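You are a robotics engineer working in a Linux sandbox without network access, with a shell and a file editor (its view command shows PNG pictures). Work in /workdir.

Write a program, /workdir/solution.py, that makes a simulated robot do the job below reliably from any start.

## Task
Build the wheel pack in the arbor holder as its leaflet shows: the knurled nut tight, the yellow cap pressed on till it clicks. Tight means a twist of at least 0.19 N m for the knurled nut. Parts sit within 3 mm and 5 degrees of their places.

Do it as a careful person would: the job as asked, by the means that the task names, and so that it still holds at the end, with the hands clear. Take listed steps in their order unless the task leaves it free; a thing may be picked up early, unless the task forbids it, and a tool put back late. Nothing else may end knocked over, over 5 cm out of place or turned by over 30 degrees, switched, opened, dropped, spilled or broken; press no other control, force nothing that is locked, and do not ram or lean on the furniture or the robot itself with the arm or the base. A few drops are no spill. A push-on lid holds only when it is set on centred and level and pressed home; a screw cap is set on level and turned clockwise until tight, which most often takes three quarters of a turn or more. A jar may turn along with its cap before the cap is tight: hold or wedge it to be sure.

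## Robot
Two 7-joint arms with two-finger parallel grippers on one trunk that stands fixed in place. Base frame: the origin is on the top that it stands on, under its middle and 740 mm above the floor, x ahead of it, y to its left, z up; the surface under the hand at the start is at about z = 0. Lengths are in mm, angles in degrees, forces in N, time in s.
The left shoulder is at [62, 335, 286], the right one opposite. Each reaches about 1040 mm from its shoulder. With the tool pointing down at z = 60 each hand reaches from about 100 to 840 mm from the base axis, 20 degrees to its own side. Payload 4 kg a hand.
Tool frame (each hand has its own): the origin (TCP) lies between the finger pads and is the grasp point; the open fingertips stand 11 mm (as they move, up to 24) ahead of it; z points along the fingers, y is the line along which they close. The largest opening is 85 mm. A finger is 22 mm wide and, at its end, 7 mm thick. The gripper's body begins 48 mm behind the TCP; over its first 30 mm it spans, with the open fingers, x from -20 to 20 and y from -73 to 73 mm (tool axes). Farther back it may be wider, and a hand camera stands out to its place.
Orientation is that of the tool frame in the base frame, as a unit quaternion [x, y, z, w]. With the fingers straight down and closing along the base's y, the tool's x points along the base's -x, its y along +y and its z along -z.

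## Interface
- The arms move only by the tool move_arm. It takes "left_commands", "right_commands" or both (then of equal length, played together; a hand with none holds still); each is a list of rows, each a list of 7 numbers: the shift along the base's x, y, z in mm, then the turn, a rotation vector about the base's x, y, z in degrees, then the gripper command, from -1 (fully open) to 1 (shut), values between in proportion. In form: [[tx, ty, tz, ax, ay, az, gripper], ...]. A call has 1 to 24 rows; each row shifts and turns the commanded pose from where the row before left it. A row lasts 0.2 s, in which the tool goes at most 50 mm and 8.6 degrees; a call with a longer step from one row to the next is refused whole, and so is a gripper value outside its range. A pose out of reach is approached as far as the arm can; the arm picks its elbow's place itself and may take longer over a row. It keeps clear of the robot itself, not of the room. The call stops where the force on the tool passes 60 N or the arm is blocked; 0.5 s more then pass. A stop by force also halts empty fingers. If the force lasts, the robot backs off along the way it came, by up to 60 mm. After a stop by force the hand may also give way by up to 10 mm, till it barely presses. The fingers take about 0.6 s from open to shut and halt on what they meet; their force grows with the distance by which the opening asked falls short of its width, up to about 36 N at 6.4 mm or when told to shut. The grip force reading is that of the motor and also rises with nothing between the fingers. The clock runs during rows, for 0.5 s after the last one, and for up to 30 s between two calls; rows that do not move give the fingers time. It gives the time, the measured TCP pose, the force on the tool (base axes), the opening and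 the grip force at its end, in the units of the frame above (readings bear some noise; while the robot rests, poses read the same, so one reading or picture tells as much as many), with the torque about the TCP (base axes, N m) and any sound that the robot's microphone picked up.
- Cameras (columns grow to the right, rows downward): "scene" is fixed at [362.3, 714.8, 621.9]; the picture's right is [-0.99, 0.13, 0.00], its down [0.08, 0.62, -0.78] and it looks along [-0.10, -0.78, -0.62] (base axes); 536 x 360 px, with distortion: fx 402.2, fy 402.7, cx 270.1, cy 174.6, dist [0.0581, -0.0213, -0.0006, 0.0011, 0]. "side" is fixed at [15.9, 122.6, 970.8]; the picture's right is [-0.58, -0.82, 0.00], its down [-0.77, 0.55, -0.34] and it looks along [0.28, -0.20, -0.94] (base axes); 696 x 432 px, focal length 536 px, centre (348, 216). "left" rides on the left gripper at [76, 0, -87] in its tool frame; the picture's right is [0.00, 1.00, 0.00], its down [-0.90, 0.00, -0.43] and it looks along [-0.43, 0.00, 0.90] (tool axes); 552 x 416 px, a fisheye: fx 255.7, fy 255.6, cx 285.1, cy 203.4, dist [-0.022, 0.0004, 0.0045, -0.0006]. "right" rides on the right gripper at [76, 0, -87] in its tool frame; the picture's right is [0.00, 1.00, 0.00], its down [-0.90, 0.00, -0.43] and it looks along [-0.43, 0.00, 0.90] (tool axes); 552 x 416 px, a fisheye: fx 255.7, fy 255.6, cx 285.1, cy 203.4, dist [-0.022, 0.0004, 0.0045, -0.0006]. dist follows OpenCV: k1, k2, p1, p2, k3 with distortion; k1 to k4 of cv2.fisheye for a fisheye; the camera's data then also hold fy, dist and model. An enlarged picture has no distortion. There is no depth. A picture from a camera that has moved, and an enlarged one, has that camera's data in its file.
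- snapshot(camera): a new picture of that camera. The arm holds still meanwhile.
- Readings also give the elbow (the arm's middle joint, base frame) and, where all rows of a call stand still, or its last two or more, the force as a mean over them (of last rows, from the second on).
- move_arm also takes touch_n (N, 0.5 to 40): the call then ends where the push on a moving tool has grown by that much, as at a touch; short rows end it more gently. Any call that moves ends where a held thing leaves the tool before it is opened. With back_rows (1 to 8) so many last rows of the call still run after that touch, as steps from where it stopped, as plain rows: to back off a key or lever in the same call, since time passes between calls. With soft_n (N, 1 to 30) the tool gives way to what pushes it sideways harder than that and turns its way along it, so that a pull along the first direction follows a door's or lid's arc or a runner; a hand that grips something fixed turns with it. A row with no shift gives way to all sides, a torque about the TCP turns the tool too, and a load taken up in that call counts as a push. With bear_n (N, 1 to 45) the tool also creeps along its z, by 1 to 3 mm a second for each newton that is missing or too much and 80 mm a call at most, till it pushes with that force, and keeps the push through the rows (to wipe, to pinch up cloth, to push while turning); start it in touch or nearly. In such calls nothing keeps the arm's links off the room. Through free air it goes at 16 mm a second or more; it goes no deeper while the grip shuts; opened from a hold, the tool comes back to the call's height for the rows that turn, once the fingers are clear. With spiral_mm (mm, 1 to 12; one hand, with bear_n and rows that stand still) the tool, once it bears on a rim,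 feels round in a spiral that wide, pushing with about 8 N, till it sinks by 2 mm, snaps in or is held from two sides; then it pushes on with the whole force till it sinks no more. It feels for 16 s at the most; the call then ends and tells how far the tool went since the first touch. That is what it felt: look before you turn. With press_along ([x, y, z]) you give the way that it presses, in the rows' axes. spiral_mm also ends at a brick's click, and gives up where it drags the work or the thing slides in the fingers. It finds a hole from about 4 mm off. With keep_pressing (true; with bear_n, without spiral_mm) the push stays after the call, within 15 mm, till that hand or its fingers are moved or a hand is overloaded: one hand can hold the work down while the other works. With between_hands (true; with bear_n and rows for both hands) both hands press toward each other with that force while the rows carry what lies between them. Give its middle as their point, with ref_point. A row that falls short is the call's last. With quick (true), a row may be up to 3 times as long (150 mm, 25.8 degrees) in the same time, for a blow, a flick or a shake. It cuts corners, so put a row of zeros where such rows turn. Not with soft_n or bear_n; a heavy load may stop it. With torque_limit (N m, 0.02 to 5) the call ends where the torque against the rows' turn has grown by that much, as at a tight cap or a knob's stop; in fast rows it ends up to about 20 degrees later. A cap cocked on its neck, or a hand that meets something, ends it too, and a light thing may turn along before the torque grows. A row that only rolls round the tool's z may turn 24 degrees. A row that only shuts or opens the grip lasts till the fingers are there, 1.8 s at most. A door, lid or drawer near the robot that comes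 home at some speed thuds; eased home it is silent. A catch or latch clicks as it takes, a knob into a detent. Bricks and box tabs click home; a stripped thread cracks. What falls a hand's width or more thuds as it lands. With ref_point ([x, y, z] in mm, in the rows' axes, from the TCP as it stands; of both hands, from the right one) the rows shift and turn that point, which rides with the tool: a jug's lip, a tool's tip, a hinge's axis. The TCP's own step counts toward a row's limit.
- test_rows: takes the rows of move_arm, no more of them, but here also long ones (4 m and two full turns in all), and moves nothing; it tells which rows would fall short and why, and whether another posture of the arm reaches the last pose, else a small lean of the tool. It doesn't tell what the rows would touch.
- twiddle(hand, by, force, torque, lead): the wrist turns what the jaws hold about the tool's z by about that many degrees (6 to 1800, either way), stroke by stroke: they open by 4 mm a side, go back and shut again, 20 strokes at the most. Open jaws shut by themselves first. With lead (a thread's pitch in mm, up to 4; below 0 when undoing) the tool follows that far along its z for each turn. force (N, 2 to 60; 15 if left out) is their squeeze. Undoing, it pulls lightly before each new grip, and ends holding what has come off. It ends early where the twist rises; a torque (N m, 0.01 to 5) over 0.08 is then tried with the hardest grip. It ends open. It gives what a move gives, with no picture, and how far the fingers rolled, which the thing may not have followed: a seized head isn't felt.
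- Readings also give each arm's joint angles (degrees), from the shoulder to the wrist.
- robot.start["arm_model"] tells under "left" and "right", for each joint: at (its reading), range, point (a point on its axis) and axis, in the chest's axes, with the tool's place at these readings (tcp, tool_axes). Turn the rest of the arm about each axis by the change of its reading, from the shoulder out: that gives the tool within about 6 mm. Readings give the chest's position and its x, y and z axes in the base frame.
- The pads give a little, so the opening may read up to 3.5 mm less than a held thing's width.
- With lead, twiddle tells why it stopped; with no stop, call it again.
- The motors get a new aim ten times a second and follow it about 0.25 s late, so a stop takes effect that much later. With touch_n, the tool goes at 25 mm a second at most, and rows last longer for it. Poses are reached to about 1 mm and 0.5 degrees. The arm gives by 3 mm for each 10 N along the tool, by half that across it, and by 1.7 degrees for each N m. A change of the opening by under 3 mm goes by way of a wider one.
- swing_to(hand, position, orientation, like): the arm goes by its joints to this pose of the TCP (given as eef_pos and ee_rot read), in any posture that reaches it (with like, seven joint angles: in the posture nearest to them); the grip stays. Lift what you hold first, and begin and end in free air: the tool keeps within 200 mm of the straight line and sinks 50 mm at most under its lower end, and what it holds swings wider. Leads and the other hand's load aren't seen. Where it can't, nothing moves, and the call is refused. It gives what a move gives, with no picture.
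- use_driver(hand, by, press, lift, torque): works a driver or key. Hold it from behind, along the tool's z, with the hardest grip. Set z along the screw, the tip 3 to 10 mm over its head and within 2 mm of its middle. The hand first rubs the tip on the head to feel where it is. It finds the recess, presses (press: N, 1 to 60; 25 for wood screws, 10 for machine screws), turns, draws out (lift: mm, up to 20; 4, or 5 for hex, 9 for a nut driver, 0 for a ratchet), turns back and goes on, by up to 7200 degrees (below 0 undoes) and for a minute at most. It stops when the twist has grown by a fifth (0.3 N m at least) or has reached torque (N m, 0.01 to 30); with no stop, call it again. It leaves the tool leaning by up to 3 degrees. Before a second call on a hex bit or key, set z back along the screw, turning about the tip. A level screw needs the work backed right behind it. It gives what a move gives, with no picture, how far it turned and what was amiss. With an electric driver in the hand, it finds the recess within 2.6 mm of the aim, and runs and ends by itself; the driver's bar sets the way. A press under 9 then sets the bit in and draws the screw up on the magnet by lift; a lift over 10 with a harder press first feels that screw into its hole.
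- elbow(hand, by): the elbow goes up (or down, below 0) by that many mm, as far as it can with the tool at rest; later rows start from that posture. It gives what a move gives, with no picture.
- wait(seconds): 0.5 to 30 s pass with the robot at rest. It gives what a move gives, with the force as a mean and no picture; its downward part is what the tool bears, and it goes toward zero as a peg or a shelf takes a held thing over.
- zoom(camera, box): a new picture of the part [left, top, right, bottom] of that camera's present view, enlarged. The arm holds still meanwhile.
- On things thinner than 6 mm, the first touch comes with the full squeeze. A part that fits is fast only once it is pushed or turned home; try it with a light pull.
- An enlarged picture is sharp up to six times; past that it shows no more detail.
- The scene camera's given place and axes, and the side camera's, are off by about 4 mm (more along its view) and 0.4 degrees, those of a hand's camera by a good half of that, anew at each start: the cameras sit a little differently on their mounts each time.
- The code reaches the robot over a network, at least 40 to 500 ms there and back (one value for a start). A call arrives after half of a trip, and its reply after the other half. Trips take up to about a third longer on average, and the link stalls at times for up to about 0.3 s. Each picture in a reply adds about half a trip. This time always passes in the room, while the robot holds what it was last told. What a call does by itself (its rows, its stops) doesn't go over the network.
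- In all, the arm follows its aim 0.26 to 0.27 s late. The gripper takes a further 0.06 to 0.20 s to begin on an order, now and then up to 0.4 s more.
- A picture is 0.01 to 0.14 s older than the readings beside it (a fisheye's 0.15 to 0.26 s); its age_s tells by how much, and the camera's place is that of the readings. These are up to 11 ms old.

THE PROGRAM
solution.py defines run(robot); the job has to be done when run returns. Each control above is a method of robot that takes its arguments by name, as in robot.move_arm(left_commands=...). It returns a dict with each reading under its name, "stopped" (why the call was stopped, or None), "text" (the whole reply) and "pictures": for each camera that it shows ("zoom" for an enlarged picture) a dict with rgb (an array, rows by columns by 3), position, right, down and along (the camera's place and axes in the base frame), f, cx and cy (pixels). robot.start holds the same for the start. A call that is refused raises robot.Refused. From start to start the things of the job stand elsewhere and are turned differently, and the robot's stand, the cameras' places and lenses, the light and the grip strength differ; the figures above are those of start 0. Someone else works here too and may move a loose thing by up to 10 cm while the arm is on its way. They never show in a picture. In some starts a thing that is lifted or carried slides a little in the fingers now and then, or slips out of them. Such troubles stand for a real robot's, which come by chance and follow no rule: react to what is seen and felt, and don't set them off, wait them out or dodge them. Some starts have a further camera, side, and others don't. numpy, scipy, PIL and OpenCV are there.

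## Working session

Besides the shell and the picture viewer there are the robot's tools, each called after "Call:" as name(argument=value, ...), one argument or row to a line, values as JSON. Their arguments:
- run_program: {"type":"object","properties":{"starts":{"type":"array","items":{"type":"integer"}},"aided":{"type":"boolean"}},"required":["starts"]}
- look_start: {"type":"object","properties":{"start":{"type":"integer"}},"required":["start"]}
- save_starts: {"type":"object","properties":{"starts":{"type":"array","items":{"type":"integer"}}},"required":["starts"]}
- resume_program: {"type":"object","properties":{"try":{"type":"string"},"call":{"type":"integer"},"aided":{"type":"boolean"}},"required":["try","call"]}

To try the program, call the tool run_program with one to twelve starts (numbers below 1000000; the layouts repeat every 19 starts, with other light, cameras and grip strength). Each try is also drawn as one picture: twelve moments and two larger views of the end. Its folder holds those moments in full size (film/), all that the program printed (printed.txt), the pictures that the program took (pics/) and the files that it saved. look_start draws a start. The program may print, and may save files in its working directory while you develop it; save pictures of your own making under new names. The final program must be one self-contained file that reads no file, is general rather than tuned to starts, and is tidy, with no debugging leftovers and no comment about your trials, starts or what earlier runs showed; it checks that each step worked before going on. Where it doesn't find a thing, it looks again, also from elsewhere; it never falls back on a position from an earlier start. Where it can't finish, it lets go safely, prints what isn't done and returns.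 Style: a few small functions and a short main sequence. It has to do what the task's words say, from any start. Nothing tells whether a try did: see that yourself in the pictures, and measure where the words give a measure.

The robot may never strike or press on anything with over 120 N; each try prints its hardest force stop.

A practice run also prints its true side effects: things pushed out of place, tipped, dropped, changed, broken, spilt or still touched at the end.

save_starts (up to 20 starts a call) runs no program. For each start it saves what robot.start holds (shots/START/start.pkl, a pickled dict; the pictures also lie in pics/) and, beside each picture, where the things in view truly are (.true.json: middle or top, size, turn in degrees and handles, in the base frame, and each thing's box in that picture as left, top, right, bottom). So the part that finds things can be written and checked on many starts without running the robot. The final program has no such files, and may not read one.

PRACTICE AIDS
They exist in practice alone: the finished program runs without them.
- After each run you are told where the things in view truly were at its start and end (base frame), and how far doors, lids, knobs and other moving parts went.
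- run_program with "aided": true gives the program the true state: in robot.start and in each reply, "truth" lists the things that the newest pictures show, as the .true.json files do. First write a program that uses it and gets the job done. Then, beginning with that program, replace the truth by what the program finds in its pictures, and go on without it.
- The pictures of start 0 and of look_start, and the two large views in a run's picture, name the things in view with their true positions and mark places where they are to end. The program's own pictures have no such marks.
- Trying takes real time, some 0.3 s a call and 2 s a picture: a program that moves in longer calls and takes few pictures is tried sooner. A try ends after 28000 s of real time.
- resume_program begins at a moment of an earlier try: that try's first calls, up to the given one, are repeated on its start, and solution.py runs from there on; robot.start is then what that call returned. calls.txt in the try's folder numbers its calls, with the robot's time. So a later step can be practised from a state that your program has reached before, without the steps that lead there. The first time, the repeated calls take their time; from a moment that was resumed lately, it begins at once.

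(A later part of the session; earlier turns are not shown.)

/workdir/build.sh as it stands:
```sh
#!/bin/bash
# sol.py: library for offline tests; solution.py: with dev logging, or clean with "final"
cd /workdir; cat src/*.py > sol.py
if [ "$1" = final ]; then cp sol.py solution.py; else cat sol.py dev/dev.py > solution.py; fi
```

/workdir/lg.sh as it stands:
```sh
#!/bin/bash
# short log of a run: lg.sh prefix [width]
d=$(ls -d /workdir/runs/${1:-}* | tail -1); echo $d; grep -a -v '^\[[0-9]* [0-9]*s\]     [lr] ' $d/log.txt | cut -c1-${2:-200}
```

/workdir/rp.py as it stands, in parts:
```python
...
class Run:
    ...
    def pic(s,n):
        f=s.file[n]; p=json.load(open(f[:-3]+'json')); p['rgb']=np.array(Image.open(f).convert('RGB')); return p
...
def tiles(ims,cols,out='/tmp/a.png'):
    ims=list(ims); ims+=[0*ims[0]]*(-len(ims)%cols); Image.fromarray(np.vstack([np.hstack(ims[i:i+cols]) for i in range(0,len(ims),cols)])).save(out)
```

```bash
cd /workdir && awk -F'[][ ]' '($2>=669 && $2<=700) || ($2>=207 && $2<=218)' runs/020_start42/log.txt | cut -c1-330; python3 - <<'E'
from rp import *
R=Run('020_start42')
cs=[c for c in sorted(R.file) if 668<=c<=698]; print(cs)
tiles([cv2.resize(R.pic(c)['rgb'],(400,400)) for c in cs],5)
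E
```

```text
[207 472s]     l move_ 1x[ 0.1 -0.1 -4.6  0.   0.1 -0. ]  [364.4, -10.1, 240.1] F [0.6, -0.2, -0.4] M [0.01, -0.01, 0.02] w 30.7   
[209 473s] hold [-0.3  0.  16.3] axis [  -0.7    0.  -100. ] score 0.71 change 0.0 [364.1 -10.4 224.2] tilt 0.1 yaw 15.1 TRUE [365.0, -10.0, 225.0] 0 30.0
[209 473s] over; low [364.7 -10.4 163.8]
[210 476s]     l move_ 10x[  0.2  -0.1 -39.7   0.1   0.   -0. ]  [364.4, -10.5, 199.4] F [0.0, -0.2, -1.2] M [-0.03, 0.02, 0.01] w 30.7   
[211 477s]     l move_ 1x[ 0.3  0.1  1.4  0.1  0.  -0. ]  [364.6, -10.5, 201.0] F [-0.3, 0.4, -0.1] M [0.03, -0.02, -0.02] w 30.7   
[212 479s]     l move_ 4x[  0.   0. -12.   0.   0.   0.]  [364.7, -10.4, 193.6] F [-1.4, 0.1, -0.2] M [0.04, -0.01, 0.03] w 30.7  STOP stopped in row 4 (left hand): the force on the tool changed by as much as was asked; the c 
[213 480s]     l move_ 4x[  0.   0. -12.   0.   0.   0.]  [364.9, -10.6, 193.8] F [0.0, 1.3, 1.2] M [-0.01, 0.0, 0.0] w 30.7  STOP stopped in row 3 (left hand): the force on the tool changed by as much as was asked; the c 
[214 482s]     l move_ 4x[  0.   0. -12.   0.   0.   0.]  [364.5, -10.4, 193.1] F [-1.0, 1.6, 0.1] M [0.05, -0.02, 0.02] w 30.7  STOP stopped in row 3 (left hand): the force on the tool changed by as much as was asked; the c 
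[214 482s] slid, short 29.3
[215 486s]     l move_ 1x[0. 0. 0. 0. 0. 0.] {'bear_n': 8, 'press_along': [0, 0, -1], 'spiral_mm': 4} [364.4, -10.6, 157.5] F [0.5, 0.4, 0.3] M [0.0, -0.06, -0.01] w 30.7  STOP stopped in row 1 (left hand): it sank and bears again, or is held from two sides; the comm ['the left tool went since the first touch: [-0.4, 0.0, -35.9]
[215 486s] slid, short -6.3
[216 488s]     l move_ 3x[0. 0. 0. 0. 0. 0.]  [364.4, -10.6, 157.5] F [-0.2, -0.8, 0.5] M [-0.01, 0.02, 0.02] w 40.0   
[217 490s]     l move_ 8x[  0.    0.  105.2   0.    0.    0. ]  [364.0, -10.4, 263.6] F [-0.2, -0.9, 0.1] M [-0.01, 0.0, 0.0] w 40.0   
[218 492s]     l move_ 3x[0. 0. 0. 0. 0. 0.]  [364.0, -10.3, 263.1] F [0.3, 0.1, 0.0] M [0.04, 0.0, -0.02] w 85.1   
[669 1698s]     l move_ 3x[0. 0. 0. 0. 0. 0.]  [211.1, -226.0, 30.3] F [0.3, 0.5, 1.0] M [0.01, 0.01, -0.02] w 18.7   
[669 1698s] gripped hover score 0.74 shift [ 0.2 -0.5  0. ]
[670 1700s]     l move_ 5x[ 0.  0. 20.  0.  0.  0.]  [211.3, -226.1, 50.6] F [-0.1, 0.7, 0.7] M [-0.01, -0.02, 0.03] w 18.7   
[671 1704s]     l move_ 15x[  0.    0.  220.7   0.    0.    0. ]  [211.2, -226.5, 270.4] F [-0.3, 0.0, -0.5] M [0.0, -0.01, 0.02] w 18.7   
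[673 1705s] hold [ 1.1 -0.  22.5] axis [  -0.    0. -100.] score 0.69 change 0.6 [ 211.7 -224.8  247.5] tilt 1.5 yaw 69.2 TRUE [212.0, -224.0, 249.0] 0 22.0
[674 1708s]     l swing   [364.7, -11.2, 271.8] F [0.1, 0.7, -0.1] M [0.01, 0.03, 0.01] w 16.6 [  49   22    1   86   -1   72 -138]  
[675 1710s]     l move_ 1x[ -0.4  -0.4 -24.3   0.2  -0.1  -0.1]  [364.1, -12.2, 246.8] F [-0.3, -0.6, 0.9] M [0.01, 0.02, 0.0] w 16.6   
[677 1711s] hold [-0.5  0.  21.5] axis [ 47.3   0.  -88.1] score 0.28 change 10.4 [364.2 -12.6 225.7] tilt 28.0 yaw 89.9 TRUE [364.0, -8.0, 273.0] 3 46.0
[678 1713s]     l move_ 2x[ 0.   0.  25.8  0.   0.   0. ]  [363.7, -11.4, 273.5] F [0.1, -0.3, 0.5] M [-0.01, -0.02, -0.02] w 16.6   
[679 1715s]     l swing   [359.5, -18.4, 268.4] F [0.5, -0.4, -0.9] M [0.02, 0.04, 0.01] w 16.6 [  64   33    0   75   23   89 -128]  
[680 1717s]     l move_ 1x[ -0.   -0.5 -24.2  -0.2  -0.1  -0.2]  [359.0, -19.2, 244.1] F [0.0, -0.1, 0.4] M [0.03, 0.02, -0.03] w 16.6   
[682 1718s] measure_hold FAILED the yellow cap does not show clearly in the fingers
[682 1718s] bring_over FAILED the yellow cap does not show clearly in the fingers
[682 1718s] insert FAILED the yellow cap does not show clearly in the fingers
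[682 1718s] fit FAILED the yellow cap does not show clearly in the fingers
[683 1720s]     l move_ 2x[ 0.   0.  23.8  0.   0.   0. ]  [359.2, -19.3, 268.0] F [-0.2, 0.1, -0.5] M [0.02, -0.01, 0.04] w 16.6   
[683 1720s] set_down yellow cap
[684 1722s]     l swing   [471.7, 13.4, 271.9] F [0.4, 0.0, -0.2] M [0.03, 0.01, 0.0] w 16.6 [  39   31    0   72    4   78 -100]  
[685 1732s]     l move_ 8x[  -0.     0.  -226.5    0.    -0.    -0. ]  [471.2, 13.5, 46.0] F [-0.1, 0.0, 0.1] M [-0.03, -0.02, -0.03] w 16.6   
[686 1735s]     l move_ 9x[  0.5  -0.1 -12.6  -0.    0.1  -0. ]  [472.7, 13.4, 32.6] F [-0.7, -0.8, 0.2] M [-0.01, -0.01, 0.02] w 16.6   
[687 1736s]     l move_ 1x[-1.   0.   0.8 -0.   0.1 -0. ]  [471.0, 13.4, 34.3] F [0.2, -0.4, -0.2] M [0.02, 0.01, -0.04] w 16.6   
[688 1737s]     l move_ 1x[ 0.7  0.  -0.9 -0.   0.1 -0. ]  [472.6, 13.4, 33.0] F [0.3, 0.3, 0.3] M [0.03, -0.01, 0.0] w 16.6   
[689 1738s]     l move_ 3x[0. 0. 0. 0. 0. 0.]  [472.5, 13.3, 33.0] F [0.4, -0.5, 0.5] M [0.0, -0.02, -0.02] w 32.5   
[690 1742s]     l move_ 16x[  0.   0. 230.   0.   0.   0.]  [472.6, 13.8, 263.5] F [-0.9, -0.9, -0.9] M [-0.02, 0.0, 0.02] w 32.5   
[690 1742s] ===== fit yellow cap real 1789s mem 529
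[690 1742s] plan yellow cap left cost 1.5 lean 30 tcp [-7.7 -0.  19.4] open 31.0 z [ -4.  11. -99.] x [36. 93.  9.] 0.4s
[691 1745s]     l move_ 3x[0. 0. 0. 0. 0. 0.]  [472.2, 13.3, 263.3] F [0.5, 0.1, 0.4] M [0.01, 0.01, -0.02] w 84.8   
[692 1747s]     l swing   [456.3, 106.1, 274.7] F [-0.3, -0.2, -0.2] M [-0.01, -0.03, 0.02] w 84.8 [  26   18    1   91   -8   66 -122]  
[695 1752s]     l swing   [308.0, -124.4, 240.1] F [0.2, 0.4, -0.5] M [-0.04, 0.02, 0.01] w 84.8 [  73   37    0   70   21   83 -118]  
[697 1753s] inspect yellow cap 0.71 0.03 [483.7  23.9   9.3] tilt 90.6 yaw 80.7 TRUE [484.0, 24.0, 9.0] 90 76.0
[697 1753s] plan yellow cap left cost 4.1 lean -90 tcp [18.5  0.   6. ] open 31.0 z [   1.   -0. -100.] x [ 97. -23.   1.] 0.8s
[698 1757s]     l move_ 3x[0. 0. 0. 0. 0. 0.]  [308.2, -124.4, 240.2] F [0.5, -0.1, -0.2] M [0.04, 0.02, 0.01] w 31.1   
[699 1763s]     l swing   [476.9, 25.3, 263.0] F [-0.4, 0.8, -0.3] M [-0.01, 0.02, -0.01] w 31.1 [ 36  30  -1  75   1  75 -23]  
[700 1771s]     l move_ 7x[   0.4    0.1 -195.3   -0.1   -0.     0. ]  [478.6, 24.7, 67.3] F [-0.2, -0.1, 0.0] M [-0.01, 0.02, 0.01] w 31.1   
[673, 677, 682, 694, 697]
```

View /tmp/a.png

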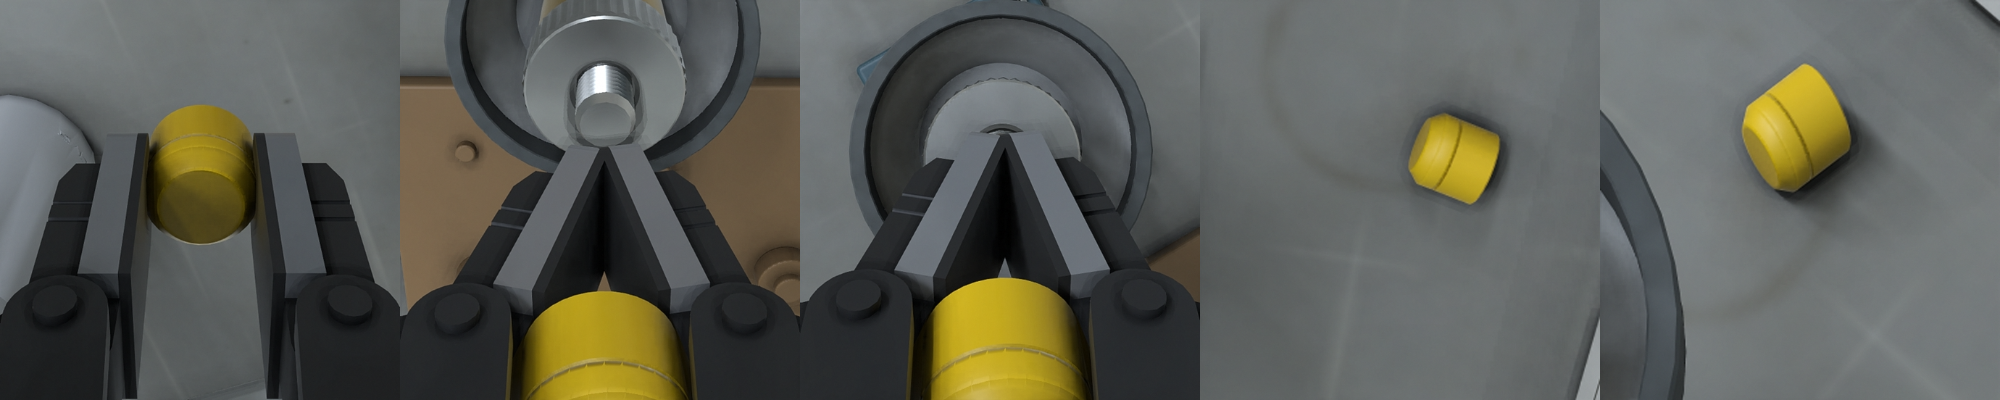

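```bash
cd /workdir && ./lg.sh 020_start44 190 | grep -av '\] find' | sed -n '5,36p'; ./lg.sh 020_start45 190 | grep -av '\] find' | sed -n '5,30p';  awk -F'[][ ]' '($2>=100 && $2<=122)' runs/020_start45/log.txt | cut -c1-250
```

```text
[86 147s] plan red spacer right cost 6.6 lean 30 tcp [-7.3 -0.  24.7] open 44 z [ -7.  48. -87.] x [-13.  86.  49.] 7.6s
[86 147s] ===== fit arbor real 226s mem 531
[86 147s] plan None 7.1s
[86 147s] plan arbor right cost 12.3 lean 100 tcp [-15.3  -0.   -2.7] open 60 z [  3.  14. -99.] x [ 1. 99. 15.] 4.9s
[96 205s] inspect arbor 0.50 0.50 [351.8 287.8  23.1] tilt 90.8 yaw 0.3 TRUE [352.0, 288.0, 23.0] 91 0.0
[96 205s] plan None 4.5s
[96 205s] plan arbor right cost 11.4 lean 100 tcp [-13.2   7.6  -2.7] open 60 z [ -5.  16. -99.] x [ 3. 99. 16.] 4.5s
[107 244s] gripped hover score 0.65 shift [0.  0.3 0. ]
[111 249s] hold [-0.7 -0.  15. ] axis [98.  -0.  19.8] score 0.70 change 1.1 [352.2 287.9 170.9] tilt 92.5 yaw 2.6 TRUE [352.0, 288.0, 172.0] 91 1.0
[111 249s] fit FAILED the arbor needs another grip
[111 249s] set_down arbor
[118 270s] ===== fit arbor real 375s mem 540
[118 270s] plan arbor right cost 6.3 lean 80 tcp [-9.8 11.6 28.7] open 31.8 z [ 28.  34. -90.] x [-96.   6. -28.] 2.4s
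[125 290s] inspect arbor 0.60 0.60 [134.6 184.9  17.2] tilt 97.4 yaw 11.5 TRUE [134.0, 185.0, 17.0] 97 12.0
[125 290s] plan arbor right cost 5.9 lean 80 tcp [-9.8 11.6 28.7] open 31.8 z [ 29.  29. -91.] x [-96.   5. -29.] 2.2s
[137 326s] gripped hover score 0.59 shift [0.5 0.2 0. ]
[141 331s] hold [-24.9  -0.   20.4] axis [ 98.3   0.  -18.1] score 0.42 change 0.4 [133.7 187.1 166.6] tilt 97.1 yaw 11.1 TRUE [133.0, 187.0, 167.0] 97 11.0
[147 344s] hold [-24.7   0.   20.5] axis [ 98.2   0.  -19.1] score 0.43 change 0.3 [ 363.6 -108.2  156.1] tilt 0.5 yaw 0.2 TRUE [363.0, -108.0, 156.0] 0 0.0
[147 344s] over; low [ 375.1 -121.4   86.2]
[153 352s] slid, short -0.3
[162 371s] seat True 0.69 0.69 [ 0.3 -0.2  0.3] [ 365.5 -109.7  114.3] tilt 0.0 yaw 0.0 TRUE [365.0, -110.0, 114.0] 0 0.0
[162 371s] plan red spacer right cost 6.1 lean 30 tcp [-7.3 -0.  24.7] open 44 z [ -7.  48. -87.] x [-13.  86.  49.] 4.8s
[162 371s] ===== fit blue spacer real 482s mem 540
[162 371s] plan blue spacer right cost 3.3 lean 30 tcp [-10.3  -0.   19.4] open 44 z [  4. -29. -95.] x [-86. -50.  11.] 2.1s
[169 390s] inspect blue spacer 0.75 0.75 [237.9  79.6  13.5] tilt 27.6 yaw 0.7 TRUE [238.0, 79.0, 14.0] 27 44.0
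[169 390s] plan blue spacer right cost 2.4 lean 40 tcp [-9.4 -0.  18.7] open 44 z [-22.  -1. -98.] x [-98.  -0.  22.] 1.1s
[178 417s] gripped hover score 0.85 shift [ 0.2 -0.2  0. ]
[182 424s] hold [-5.5  0.  18.5] axis [ 62.   -0.  -78.5] score 0.82 change 3.4 [240.3  79.4 255.2] tilt 25.7 yaw 0.9 TRUE [240.0, 79.0, 256.0] 26 43.0
[186 430s] hold [-5.5  0.  18.4] axis [ 62.   -0.  -78.5] score 0.80 change 0.0 [ 366.  -109.6  223.9] tilt 0.3 yaw 45.5 TRUE [366.0, -110.0, 224.0] 0 1.0
[186 430s] over; low [ 370.2 -114.6  105.4]
[196 444s] slid, short 0.2
[205 465s] seat True 0.60 0.60 [ 0.  -0.  -0.2] [ 365.2 -109.6   71.3] tilt 0.0 yaw 0.0 TRUE [365.0, -110.0, 72.0] 0 0.0
[86 152s] plan knurled nut right cost 4.0 lean -15 tcp [ 3.7  0.  21.9] open 46 z [  5. -21. -98.] x [-25.  94. -21.] 5.5s
[86 152s] ===== fit arbor real 232s mem 531
[86 152s] plan arbor left cost 34.2 lean 70 tcp [-21.6   7.9 100.4] open 26.8 z [ 22. -46. -86.] x [ 12.  89. -45.] 8.4s
[86 152s] plan arbor right cost 12.7 lean 140 tcp [-11.9  -0.   -8.2] open 60 z [ -4.  68. -73.] x [10. 73. 68.] 4.9s
[95 201s] inspect arbor 0.58 0.59 [511.1 401.4  17.4] tilt 97.1 yaw 2.7 TRUE [510.0, 401.0, 17.0] 97 2.0
[95 201s] plan arbor left cost 30.8 lean 70 tcp [ -7.9  21.6 100.4] open 31.8 z [ 22. -46. -86.] x [ 12.  89. -45.] 4.5s
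[95 201s] plan arbor right cost 12.0 lean 140 tcp [-5.2  6.2 -3.6] open 60 z [ -4.  68. -73.] x [10. 73. 68.] 5.0s
[106 240s] gripped hover score 0.58 shift [-0.4  0.3  0. ]
[110 245s] hold [-5.6 -0.   9.9] axis [21.2  0.  97.7] score 0.56 change 10.6 [507.1 392.2 139.3] tilt 124.6 yaw 21.2 TRUE [507.0, 392.0, 141.0] 125 17.0
[110 245s] fit FAILED the arbor needs another grip
[111 248s] set_down arbor
[119 279s] ===== fit arbor real 393s mem 539
[119 279s] plan arbor right cost 4.5 lean 90 tcp [-7.7 13.4 34. ] open 31.8 z [-17.  13. -98.] x [ -0. -99. -13.] 2.1s
[127 302s] inspect arbor 0.55 0.55 [ 474.8 -394.    17.3] tilt 97.0 yaw 4.4 TRUE [474.0, -395.0, 17.0] 97 5.0
[127 302s] plan arbor right cost 4.1 lean 90 tcp [-7.7 13.4 34. ] open 31.8 z [  0.  12. -99.] x [  1. -99. -12.] 1.9s
[138 333s] gripped hover score 0.55 shift [-0.5 -0.4  0. ]
[142 339s] hold [-33.6   0.   15.8] axis [100.    0.    0.9] score 0.45 change 0.6 [ 474.6 -396.2  166. ] tilt 97.3 yaw 4.6 TRUE [474.0, -396.0, 167.0] 97 5.0
[147 358s] hold [-33.5   0.   15.9] axis [100.    0.    1.4] score 0.36 change 0.4 [364.6  -8.1 154.6] tilt 0.6 yaw 0.3 TRUE [365.0, -9.0, 154.0] 0 88.0
[147 358s] over; low [373.3 -23.6  91.3]
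[151 364s] slid, short 0.1
[162 390s] seat True 0.59 0.59 [-0.1 -0.1 -0.1] [365.1  -9.5 113.9] tilt 0.0 yaw 0.1 TRUE [365.0, -10.0, 114.0] 0 88.0
[162 390s] plan knurled nut right cost 3.5 lean -15 tcp [ 3.7  0.  21.9] open 46 z [  5. -21. -98.] x [-25.  94. -21.] 2.6s
[162 390s] ===== fit blue spacer real 504s mem 539
[162 390s] plan blue spacer right cost 6.0 lean -0 tcp [-5.  -0.  19.1] open 44 z [   0.    1. -100.] x [28. 96.  1.] 4.3s
[169 409s] inspect blue spacer 0.64 0.64 [281.   91.5   7.4] tilt 0.7 yaw 84.6 TRUE [281.0, 91.0, 8.0] 0 14.0
[169 409s] plan blue spacer right cost 6.0 lean -0 tcp [-5.  -0.  19.1] open 44 z [  -0.    1. -100.] x [27. 96.  1.] 4.2s
[102 234s]     r move_ 7x[ -0.1  10.3 -12.4  -0.2   0.1  -0. ]  [511.2, 326.2, 49.7] F [0.3, -0.2, -0.1] M [0.02, -0.01, 0.01] w 60.1   
[103 236s]     r move_ 5x[-1.4  9.2 -8.2 -0.2  0.1 -0. ]  [509.2, 334.8, 41.3] F [-0.4, -0.6, -1.3] M [0.01, 0.03, 0.02] w 60.1   
[104 237s]     r move_ 5x[ 0.2  8.8 -8.6  0.3 -0.1 -0.1]  [509.5, 344.9, 32.9] F [-0.7, -0.1, 1.0] M [-0.01, -0.01, -0.02] w 60.1   
[105 238s]     r move_ 1x[-0.1 -1.3 -0.2  0.3 -0.1 -0.1]  [508.9, 343.3, 32.7] F [0.7, -0.4, 0.6] M [0.03, 0.0, -0.03] w 60.5   
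[106 240s]     r move_ 3x[0. 0. 0. 0. 0. 0.]  [508.7, 343.4, 32.8] F [0.6, 0.2, -0.4] M [-0.03, -0.02, 0.0] w 47.6   
[106 240s] gripped hover score 0.58 shift [-0.4  0.3  0. ]
[107 242s]     r move_ 6x[ 0.  0. 20.  0.  0.  0.]  [508.4, 343.7, 52.5] F [-0.4, 0.2, -6.9] M [-0.09, 0.02, -0.05] w 47.6   
[108 244s]     r move_ 9x[  0.    0.  129.2   0.    0.    0. ]  [508.8, 343.3, 182.0] F [0.0, 1.0, -5.9] M [-0.15, -0.03, 0.0] w 46.7   
[110 245s] hold [-5.6 -0.   9.9] axis [21.2  0.  97.7] score 0.56 change 10.6 [507.1 392.2 139.3] tilt 124.6 yaw 21.2 TRUE [507.0, 392.0, 141.0] 125 17.0
[110 245s] fit FAILED the arbor needs another grip
[111 248s]     r move_ 5x[ 0.   0.  65.6  0.   0.   0. ]  [510.4, 343.0, 248.4] F [0.7, 0.1, -7.3] M [-0.13, 0.0, -0.01] w 46.7   
[111 248s] set_down arbor
[112 255s]     r swing   [408.2, 149.1, 352.8] F [-0.8, -0.4, -6.7] M [-0.05, -0.01, 0.01] w 46.7 [ 44  29   0  65 -19  74 -49]  
[113 261s]     r swing   [300.1, -100.2, 420.0] F [0.4, -0.3, -6.0] M [0.0, -0.01, 0.02] w 46.7 [  49    3    6   83    0   94 -152]  
[114 264s]     r swing   [473.7, -330.7, 181.7] F [0.2, -0.7, -6.2] M [0.19, 0.01, 0.0] w 46.7 [  37   52    3   94   49   90 -152]  
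[115 270s]     r move_ 5x[   0.3    0.2 -136.7   -0.4    0.1   -0. ]  [473.4, -332.0, 44.5] F [-0.3, 1.1, -6.7] M [0.18, -0.01, -0.02] w 46.7   
[116 273s]     r move_ 8x[  0.6   1.5 -11.5   0.3  -0.2   0. ]  [474.9, -328.4, 33.7] F [-0.3, -0.4, -4.1] M [-0.01, -0.03, -0.02] w 46.7   
[117 274s]     r move_ 2x[-0.9 -2.1 -0.7  0.6 -0.2 -0.1]  [474.6, -330.4, 33.9] F [1.1, 0.4, -5.3] M [0.08, 0.02, 0.02] w 46.7   
[118 275s]     r move_ 3x[0. 0. 0. 0. 0. 0.]  [474.5, -330.3, 33.6] F [-0.2, 0.1, -0.4] M [0.01, 0.02, 0.02] w 56.3   
[119 279s]     r move_ 16x[  0.    0.  234.5   0.    0.    0. ]  [474.1, -329.6, 269.6] F [-0.2, -0.1, -0.5] M [0.0, 0.01, 0.01] w 56.3   
[119 279s] ===== fit arbor real 393s mem 539
[119 279s] plan arbor right cost 4.5 lean 90 tcp [-7.7 13.4 34. ] open 31.8 z [-17.  13. -98.] x [ -0. -99. -13.] 2.1s
[120 283s]     r move_ 3x[0. 0. 0. 0. 0. 0.]  [474.1, -329.7, 269.1] F [0.2, 0.1, 1.2] M [-0.01, 0.01, -0.01] w 85.2   
[121 287s]     r swing   [330.1, -393.8, 287.1] F [-0.1, -0.1, 0.3] M [-0.02, 0.01, -0.02] w 85.2 [ -20  -14    0  124   -7   55 -157]  
```

View /workdir/runs/020_start45/film.png

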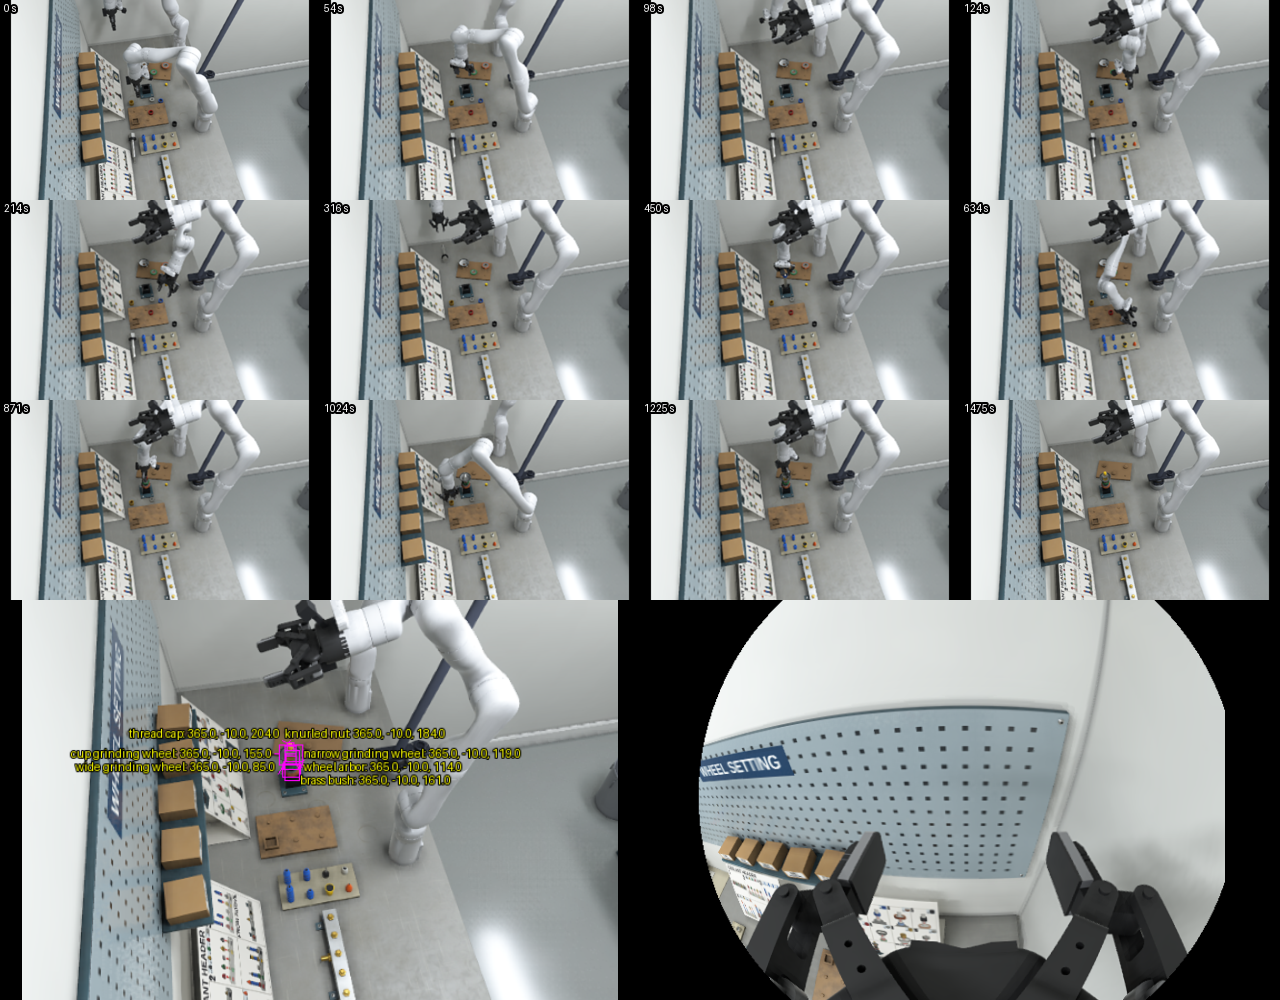

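```bash
cd /workdir && ./build.sh
```

```text
(no output)
```

Call:
run_program(
  starts=[65,49,50,54],
  aided=true,
)

```text
start 65: the program ran to its end; ended at 1834 s after 713 calls; force stops 0; side effects: none; picture: runs/021_start65/film.png
truly, at the start (base frame, mm): wheel arbor middle [384.0, 142.0, 104.0], turned -126.0 degrees; blue spacer middle [216.0, 303.0, 8.0], turned -83.0 degrees; wide grinding wheel middle [245.0, -157.0, 30.0], turned -98.0 degrees; black spacer middle [492.0, 400.0, 12.0], turned 138.0 degrees; narrow grinding wheel middle [334.0, -98.0, 28.0], turned -98.0 degrees; red spacer middle [316.0, 144.0, 16.0], turned -178.0 degrees; cup grinding wheel middle [404.0, -173.0, 38.0], turned -98.0 degrees; brass bush middle [474.0, 22.0, 14.0], turned 52.0 degrees; knurled nut middle [485.0, 131.0, 8.0], turned -109.0 degrees; thread cap middle [243.0, 128.0, 9.0], turned -14.0 degrees; wheel carton middle [678.0, 135.0, 440.0], turned -94.0 degrees; wheel board middle [329.0, -133.0, 15.0], turned -98.0 degrees; wheel carton middle [674.0, 268.0, 440.0], turned -86.0 degrees; wheel pack leaflet middle [629.0, 90.0, 133.0], turned -90.0 degrees; wheel carton middle [682.0, 400.0, 440.0], turned -90.0 degrees; spacer board middle [370.0, 280.0, 13.0], turned -90.0 degrees
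truly, at the end (base frame, mm): wheel arbor middle [365.0, 90.0, 114.0], turned 178.0 degrees; blue spacer middle [365.0, 90.0, 72.0], turned 158.0 degrees; wide grinding wheel middle [365.0, 90.0, 85.0], turned -69.0 degrees; black spacer middle [365.0, 90.0, 103.0], turned 136.0 degrees; narrow grinding wheel middle [365.0, 90.0, 119.0], turned -57.0 degrees; red spacer middle [365.0, 90.0, 132.0], turned -177.0 degrees; cup grinding wheel middle [365.0, 90.0, 155.0], turned -38.0 degrees; brass bush middle [365.0, 90.0, 161.0], turned 52.0 degrees; knurled nut middle [365.0, 90.0, 184.0], turned -126.0 degrees; thread cap middle [365.0, 90.0, 204.0], turned -22.0 degrees
The arbor does not go on.
The yellow cap has moved.
The yellow cap is not where it was seen.
The wheel pack is built.
calls 713 sim 1834s real 1855s mem 549

start 49: the program ran to its end; ended at 1508 s after 651 calls; force stops 0; side effects: none; picture: runs/021_start49/film.png
truly, at the start (base frame, mm): wheel arbor middle [531.0, 399.0, 17.0], turned -156.0 degrees; blue spacer middle [479.0, 154.0, 16.0], turned -76.0 degrees; wide grinding wheel middle [186.0, -230.0, 30.0], turned -112.0 degrees; black spacer middle [304.0, -46.0, 18.0], turned -159.0 degrees; narrow grinding wheel middle [286.0, -195.0, 28.0], turned -112.0 degrees; red spacer middle [490.0, 22.0, 9.0], turned -133.0 degrees; cup grinding wheel middle [336.0, -285.0, 38.0], turned -112.0 degrees; brass bush middle [423.0, -70.0, 20.0], turned -44.0 degrees; knurled nut middle [416.0, 53.0, 15.0], turned -33.0 degrees; thread cap middle [422.0, -3.0, 9.0], turned 16.0 degrees; wheel carton middle [678.0, 35.0, 440.0], turned -94.0 degrees; wheel carton middle [674.0, 168.0, 440.0], turned -86.0 degrees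; wheel pack leaflet middle [628.0, -9.0, 133.0], turned -89.0 degrees; wheel carton middle [682.0, 300.0, 440.0], turned -90.0 degrees; spacer board middle [348.0, 180.0, 13.0], turned -90.0 degrees; wheel board middle [273.0, -228.0, 15.0], turned -112.0 degrees
truly, at the end (base frame, mm): wheel arbor middle [365.0, -10.0, 114.0], turned -92.0 degrees; blue spacer middle [365.0, -10.0, 72.0], turned -31.0 degrees; wide grinding wheel middle [365.0, -10.0, 85.0], turned -84.0 degrees; black spacer middle [365.0, -10.0, 103.0], turned -153.0 degrees; narrow grinding wheel middle [365.0, -10.0, 119.0], turned -64.0 degrees; red spacer middle [365.0, -10.0, 132.0], turned -128.0 degrees; cup grinding wheel middle [365.0, -10.0, 155.0], turned -97.0 degrees; brass bush middle [365.0, -10.0, 161.0], turned 6.0 degrees; knurled nut middle [365.0, -10.0, 184.0], turned -98.0 degrees; thread cap middle [365.0, -10.0, 204.0], turned 5.0 degrees
The arbor needs another grip.
The red spacer has moved.
The red spacer is not where it was seen.
The wheel pack is built.
calls 651 sim 1508s real 1642s mem 548

start 50: the program ran to its end; ended at 1755 s after 828 calls; force stops 0; side effects: none; picture: runs/021_start50/film.png
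truly, at the start (base frame, mm): wheel arbor middle [190.0, 137.0, 92.0], turned -145.0 degrees; blue spacer middle [353.0, 241.0, 20.0], turned -179.0 degrees; wide grinding wheel middle [220.0, -275.0, 30.0], turned -79.0 degrees; black spacer middle [413.0, 83.0, 12.0], turned 171.0 degrees; narrow grinding wheel middle [286.0, -192.0, 28.0], turned -79.0 degrees; red spacer middle [343.0, 69.0, 15.0], turned -7.0 degrees; cup grinding wheel middle [377.0, -241.0, 38.0], turned -79.0 degrees; brass bush middle [200.0, -30.0, 14.0], turned -97.0 degrees; knurled nut middle [527.0, 272.0, 8.0], turned -99.0 degrees; thread cap middle [473.0, -74.0, 9.0], turned 34.0 degrees; wheel carton middle [674.0, 168.0, 440.0], turned -86.0 degrees; wheel carton middle [678.0, 35.0, 440.0], turned -94.0 degrees; wheel carton middle [682.0, 300.0, 440.0], turned -90.0 degrees; wheel pack leaflet middle [619.0, 20.0, 133.0], turned -93.0 degrees; spacer board middle [370.0, 180.0, 13.0], turned -90.0 degrees; wheel board middle [293.0, -226.0, 15.0], turned -79.0 degrees
truly, at the end (base frame, mm): wheel arbor middle [365.0, -10.0, 114.0], turned 88.0 degrees; blue spacer middle [365.0, -10.0, 72.0], turned 167.0 degrees; wide grinding wheel middle [365.0, -10.0, 85.0], turned -61.0 degrees; black spacer middle [365.0, -10.0, 103.0], turned 140.0 degrees; narrow grinding wheel middle [365.0, -10.0, 119.0], turned -32.0 degrees; red spacer middle [365.0, -10.0, 132.0], turned -47.0 degrees; cup grinding wheel middle [365.0, -10.0, 155.0], turned -64.0 degrees; brass bush middle [365.0, -10.0, 161.0], turned -132.0 degrees; knurled nut middle [365.0, -10.0, 184.0], turned -135.0 degrees; thread cap middle [365.0, -10.0, 204.0], turned 35.0 degrees
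The arbor does not go on.
The brass bush has moved.
The brass bush is not where it was seen.
The knurled nut is not where it was seen.
The knurled nut is not where it was seen.
The wheel pack is built.
calls 828 sim 1755s real 1860s mem 722

start 54: the program ran to its end; ended at 2110 s after 1026 calls; force stops 0; side effects: none; picture: runs/021_start54/film.png
truly, at the start (base frame, mm): wheel arbor middle [307.0, 222.0, 104.0], turned 128.0 degrees; blue spacer middle [439.0, 147.0, 8.0], turned -1.0 degrees; wide grinding wheel middle [213.0, -121.0, 30.0], turned -107.0 degrees; black spacer middle [247.0, 163.0, 15.0], turned 11.0 degrees; narrow grinding wheel middle [310.0, -78.0, 28.0], turned -107.0 degrees; red spacer middle [347.0, 141.0, 21.0], turned 87.0 degrees; cup grinding wheel middle [368.0, -163.0, 38.0], turned -107.0 degrees; brass bush middle [524.0, 385.0, 14.0], turned -7.0 degrees; knurled nut middle [363.0, 41.0, 20.0], turned 87.0 degrees; thread cap middle [189.0, 158.0, 9.0], turned 30.0 degrees; wheel carton middle [674.0, 267.0, 440.0], turned -86.0 degrees; wheel carton middle [678.0, 135.0, 440.0], turned -94.0 degrees; spacer board middle [332.0, 285.0, 13.0], turned -84.0 degrees; wheel pack leaflet middle [603.0, 32.0, 133.0], turned -84.0 degrees; wheel board middle [300.0, -111.0, 15.0], turned -107.0 degrees; long hose middle [440.0, 465.0, 51.0], turned -90.0 degrees
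truly, at the end (base frame, mm): wheel arbor middle [365.0, 90.0, 114.0], turned 91.0 degrees; blue spacer middle [365.0, 90.0, 72.0], turned -35.0 degrees; wide grinding wheel middle [365.0, 90.0, 85.0], turned -69.0 degrees; black spacer middle [365.0, 90.0, 103.0], turned -165.0 degrees; narrow grinding wheel middle [365.0, 90.0, 119.0], turned -78.0 degrees; red spacer middle [365.0, 90.0, 132.0], turned 115.0 degrees; cup grinding wheel middle [365.0, 90.0, 155.0], turned -64.0 degrees; brass bush middle [365.0, 90.0, 161.0], turned -94.0 degrees; knurled nut middle [431.0, 5.0, 8.0], turned -127.0 degrees; thread cap middle [189.0, 158.0, 9.0], turned 30.0 degrees
The knurled nut slipped out.
The knurled nut does not go on.
The knurled nut does not go on.
The knurled nut does not go on.
The knurled nut does not go on.
The knurled nut does not go on.
The knurled nut does not go on.
The knurled nut does not go on.
The knurled nut slipped out.
The knurled nut does not go on.
The knurled nut does not go on.
The knurled nut does not go on.
The knurled nut slipped out.
Not done: knurled nut, yellow cap
calls 1026 sim 2110s real 2259s mem 542
```

```bash
cd /workdir; ./lg.sh 021_start54 190 | grep -av '\] find' | awk '/fit knurled nut/{f=1} f' | head -60; ./lg.sh 021_start54 190 | grep -av '\] find' | sed -n '5,24p'
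```

```text
[478 995s] ===== fit knurled nut real 1141s mem 542
[478 995s] plan knurled nut right cost 4.2 lean 40 tcp [-9.3 -0.  22.1] open 46 z [ 61. -16. -77.] x [ 75. -21.  63.] 3.6s
[486 1015s] inspect knurled nut 0.66 0.66 [296.5  48.3   8.4] tilt 0.5 yaw 0.1 TRUE [296.0, 48.0, 8.0] 180 83.0
[486 1015s] plan knurled nut right cost 3.6 lean -30 tcp [ 7.2  0.  20.5] open 46 z [ 49.   0. -87.] x [-87.   0. -49.] 2.8s
[496 1041s] gripped hover score 0.72 shift [-1.5  0.4  0. ]
[500 1048s] hold [ 4.7  0.  21.7] axis [-50.   -0.  -86.6] score 0.63 change 0.3 [294.8  47.7 247.5] tilt 0.7 yaw 0.4 TRUE [296.0, 48.0, 247.0] 180 83.0
[504 1053s] hold [ 4.6  0.  21.7] axis [-50.    0.  -86.6] score 0.67 change 0.3 [365.4  89.7 224.5] tilt 0.1 yaw 59.9 TRUE [366.0, 89.0, 224.0] 179 53.0
[504 1053s] over; low [359.2  93.2 215.2]
[508 1059s] slid, short 0.7
[514 1065s] hold [ 4.6  0.  21.7] axis [-50.   -0.  -86.6] score 0.65 change 0.3 [363.9  89.1 223.8] tilt 0.1 yaw 45.3 TRUE [365.0, 88.0, 223.0] 179 38.0
[514 1065s] over; low [360.3  94.6 215.2]
[518 1071s] slid, short 0.1
[519 1073s] insert FAILED the knurled nut does not go on
[519 1073s] fit FAILED the knurled nut does not go on
[520 1074s] set_down knurled nut
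[526 1095s] ===== fit knurled nut real 1250s mem 542
[526 1095s] plan knurled nut right cost 0.4 lean -0 tcp [ 0.   0.  19.4] open 46 z [  -1.    0. -100.] x [100.   0.  -1.] 0.6s
[534 1114s] inspect knurled nut 0.65 0.65 [ 473.9 -291.8    8.4] tilt 0.8 yaw 0.3 TRUE [474.0, -292.0, 8.0] 180 83.0
[534 1114s] plan knurled nut right cost 0.5 lean -0 tcp [ 0.   0.  19.4] open 46 z [   1.   -1. -100.] x [-87.  50.  -1.] 0.6s
[548 1154s] gripped hover score 0.73 shift [-0.2  0.5  0. ]
[552 1160s] hold [-0.   0.  20.2] axis [  -0.    0. -100.] score 0.65 change 0.3 [ 473.9 -291.6  248.9] tilt 0.7 yaw 60.2 TRUE [474.0, -292.0, 249.0] 180 83.0
[556 1166s] hold [ 0.   0.  20.2] axis [  -0.    0. -100.] score 0.64 change 0.3 [364.8  89.7 224.4] tilt 0.5 yaw 15.2 TRUE [366.0, 90.0, 224.0] 179 30.0
[556 1166s] over; low [365.2  89.8 214.2]
[560 1172s] slid, short 0.2
[564 1176s] hold [ 0.   0.  20.2] axis [   0.    0. -100.] score 0.64 change 0.3 [365.6  88.9 223.9] tilt 0.2 yaw 15.2 TRUE [366.0, 89.0, 223.0] 179 30.0
[564 1176s] over; low [365.2  89.8 214.2]
[568 1182s] slid, short -0.2
[569 1183s] insert FAILED the knurled nut does not go on
[569 1183s] fit FAILED the knurled nut does not go on
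[570 1184s] set_down knurled nut
[576 1204s] ===== fit knurled nut real 1346s mem 542
[576 1204s] plan knurled nut right cost 0.3 lean -0 tcp [ 0.   0.  19.4] open 46 z [  -0.   -0. -100.] x [86. 51. -0.] 0.7s
[583 1215s] inspect knurled nut 0.61 0.61 [448.3 -10.4   8.2] tilt 1.7 yaw 1.0 TRUE [448.0, -10.0, 8.0] 180 15.0
[583 1215s] plan knurled nut right cost 0.3 lean -0 tcp [ 0.   0.  19.4] open 46 z [  -0.   -3. -100.] x [16. 99. -3.] 0.7s
[595 1242s] gripped hover score 0.67 shift [0.3 0.3 0. ]
[599 1249s] hold [ 0.5  0.  18.5] axis [ -3.5   0.  -99.9] score 0.68 change 1.1 [448.8  -9.9 247.6] tilt 0.2 yaw 80.9 TRUE [449.0, -11.0, 247.0] 180 15.0
[603 1253s] hold [ 0.5  0.  18.5] axis [ -3.5   0.  -99.9] score 0.69 change 0.3 [365.4  88.5 223.9] tilt 0.2 yaw 0.5 TRUE [365.0, 88.0, 223.0] 180 25.0
[603 1253s] over; low [365.1  90.  212.5]
[607 1259s] slid, short 0.5
[611 1263s] hold [ 0.5  0.  18.5] axis [ -3.5   0.  -99.9] score 0.69 change 0.3 [365.2  89.8 223.6] tilt 0.5 yaw 90.0 TRUE [365.0, 89.0, 223.0] 179 24.0
[611 1263s] over; low [365.1  90.  212.5]
[615 1269s] slid, short 0.5
[616 1270s] insert FAILED the knurled nut does not go on
[616 1270s] fit FAILED the knurled nut does not go on
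[617 1271s] set_down knurled nut
[622 1291s] ===== fit knurled nut real 1435s mem 542
[622 1291s] plan knurled nut right cost 0.3 lean -0 tcp [ 0.   0.  19.4] open 46 z [   0.   -1. -100.] x [ 50. -86.   1.] 0.8s
[630 1313s] inspect knurled nut 0.69 0.68 [448.6 -10.5   8.7] tilt 1.1 yaw 63.3 TRUE [449.0, -11.0, 8.0] 180 84.0
[630 1313s] plan knurled nut right cost 0.3 lean -0 tcp [ 0.   0.  19.4] open 46 z [   1.   -2. -100.] x [ 23. -97.   2.] 0.6s
[641 1336s] gripped hover score 0.69 shift [-0.2 -0.8  0. ]
[645 1343s] hold [ 0.5  0.  19.1] axis [   0.    0. -100.] score 0.60 change 0.3 [448.7 -11.5 249.8] tilt 1.2 yaw 13.2 TRUE [448.0, -11.0, 249.0] 180 84.0
[649 1348s] hold [ 0.5  0.  19.1] axis [   0.    0. -100.] score 0.58 change 0.3 [365.2  90.  224. ] tilt 0.2 yaw 15.4 TRUE [365.0, 91.0, 223.0] 179 87.0
[649 1348s] over; low [365.   90.3 213.1]
[653 1353s] slid, short 0.0
[657 1357s] hold [ 0.7  0.  19.2] axis [   0.    0. -100.] score 0.62 change 0.3 [364.7  89.6 223.6] tilt 0.1 yaw 15.0 TRUE [365.0, 90.0, 223.0] 180 88.0
[657 1357s] over; low [364.9  90.4 213.2]
[661 1363s] slid, short 0.2
[662 1364s] insert FAILED the knurled nut does not go on
[662 1364s] fit FAILED the knurled nut does not go on
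[663 1365s] set_down knurled nut
[86 154s] plan red spacer left cost 4.4 lean -15 tcp [ 3.8  0.  20.1] open 44 z [ -1. -25. -97.] x [  3.  97. -25.] 6.1s
[86 154s] plan knurled nut left cost 11.7 lean -30 tcp [10.2  0.  19.7] open 46 z [  0.  52. -85.] x [ -3. -85. -52.] 6.3s
[86 154s] plan knurled nut left cost 2.5 lean -0 tcp [-5.  -0.  22.4] open 46 z [  -1.    3. -100.] x [  3. 100.   3.] 1.7s
[95 201s] inspect knurled nut 0.68 0.68 [363.3  40.8  20.5] tilt 0.3 yaw 58.0 TRUE [363.0, 41.0, 20.0] 0 87.0
[95 201s] plan knurled nut left cost 2.5 lean -0 tcp [-5.  -0.  22.4] open 46 z [   0.    0. -100.] x [  3. 100.   0.] 1.7s
[108 237s] gripped hover score 0.49 shift [-0.8 -0.3  0. ]
[112 242s] measure_hold FAILED the knurled nut slipped out
[112 242s] pick FAILED the knurled nut slipped out
[112 242s] move_aside FAILED the knurled nut slipped out
[113 244s] relocate knurled nut [362.7  36.  168.4]
[140 276s] plan knurled nut right cost 4.2 lean 40 tcp [-9.3 -0.  22.1] open 46 z [ 61. -16. -77.] x [ 75. -21.  63.] 3.6s
[140 276s] ===== fit arbor real 438s mem 533
[140 276s] plan arbor right cost 0.5 lean -0 tcp [  0.   -0.  107.4] open 31.8 z [  -0.    0. -100.] x [ 76. -65.  -0.] 1.9s
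[149 312s] inspect arbor 0.53 0.53 [306.5 221.6 104.9] tilt 0.4 yaw 37.9 TRUE [307.0, 222.0, 104.0] 0 38.0
[149 312s] plan arbor right cost 0.0 lean -0 tcp [  0.   -0.  107.4] open 31.8 z [   1.   -0. -100.] x [-98.  21.  -1.] 1.7s
[159 331s] gripped hover score 0.53 shift [0.3 0.4 0. ]
[163 336s] hold [ -0.4   0.  110. ] axis [  -0.8   -0.  -100. ] score 0.63 change 2.3 [306.6 221.8 239.4] tilt 0.2 yaw 37.7 TRUE [306.0, 222.0, 241.0] 0 38.0
[167 344s] hold [ -0.    0.  110.2] axis [  -1.3   -0.  -100. ] score 0.65 change 0.3 [364.3  89.7 154.8] tilt 0.3 yaw 0.2 TRUE [364.0, 90.0, 157.0] 0 1.0
[167 344s] over; low [364.2  90.9 168.2]
[171 350s] slid, short -0.6
```

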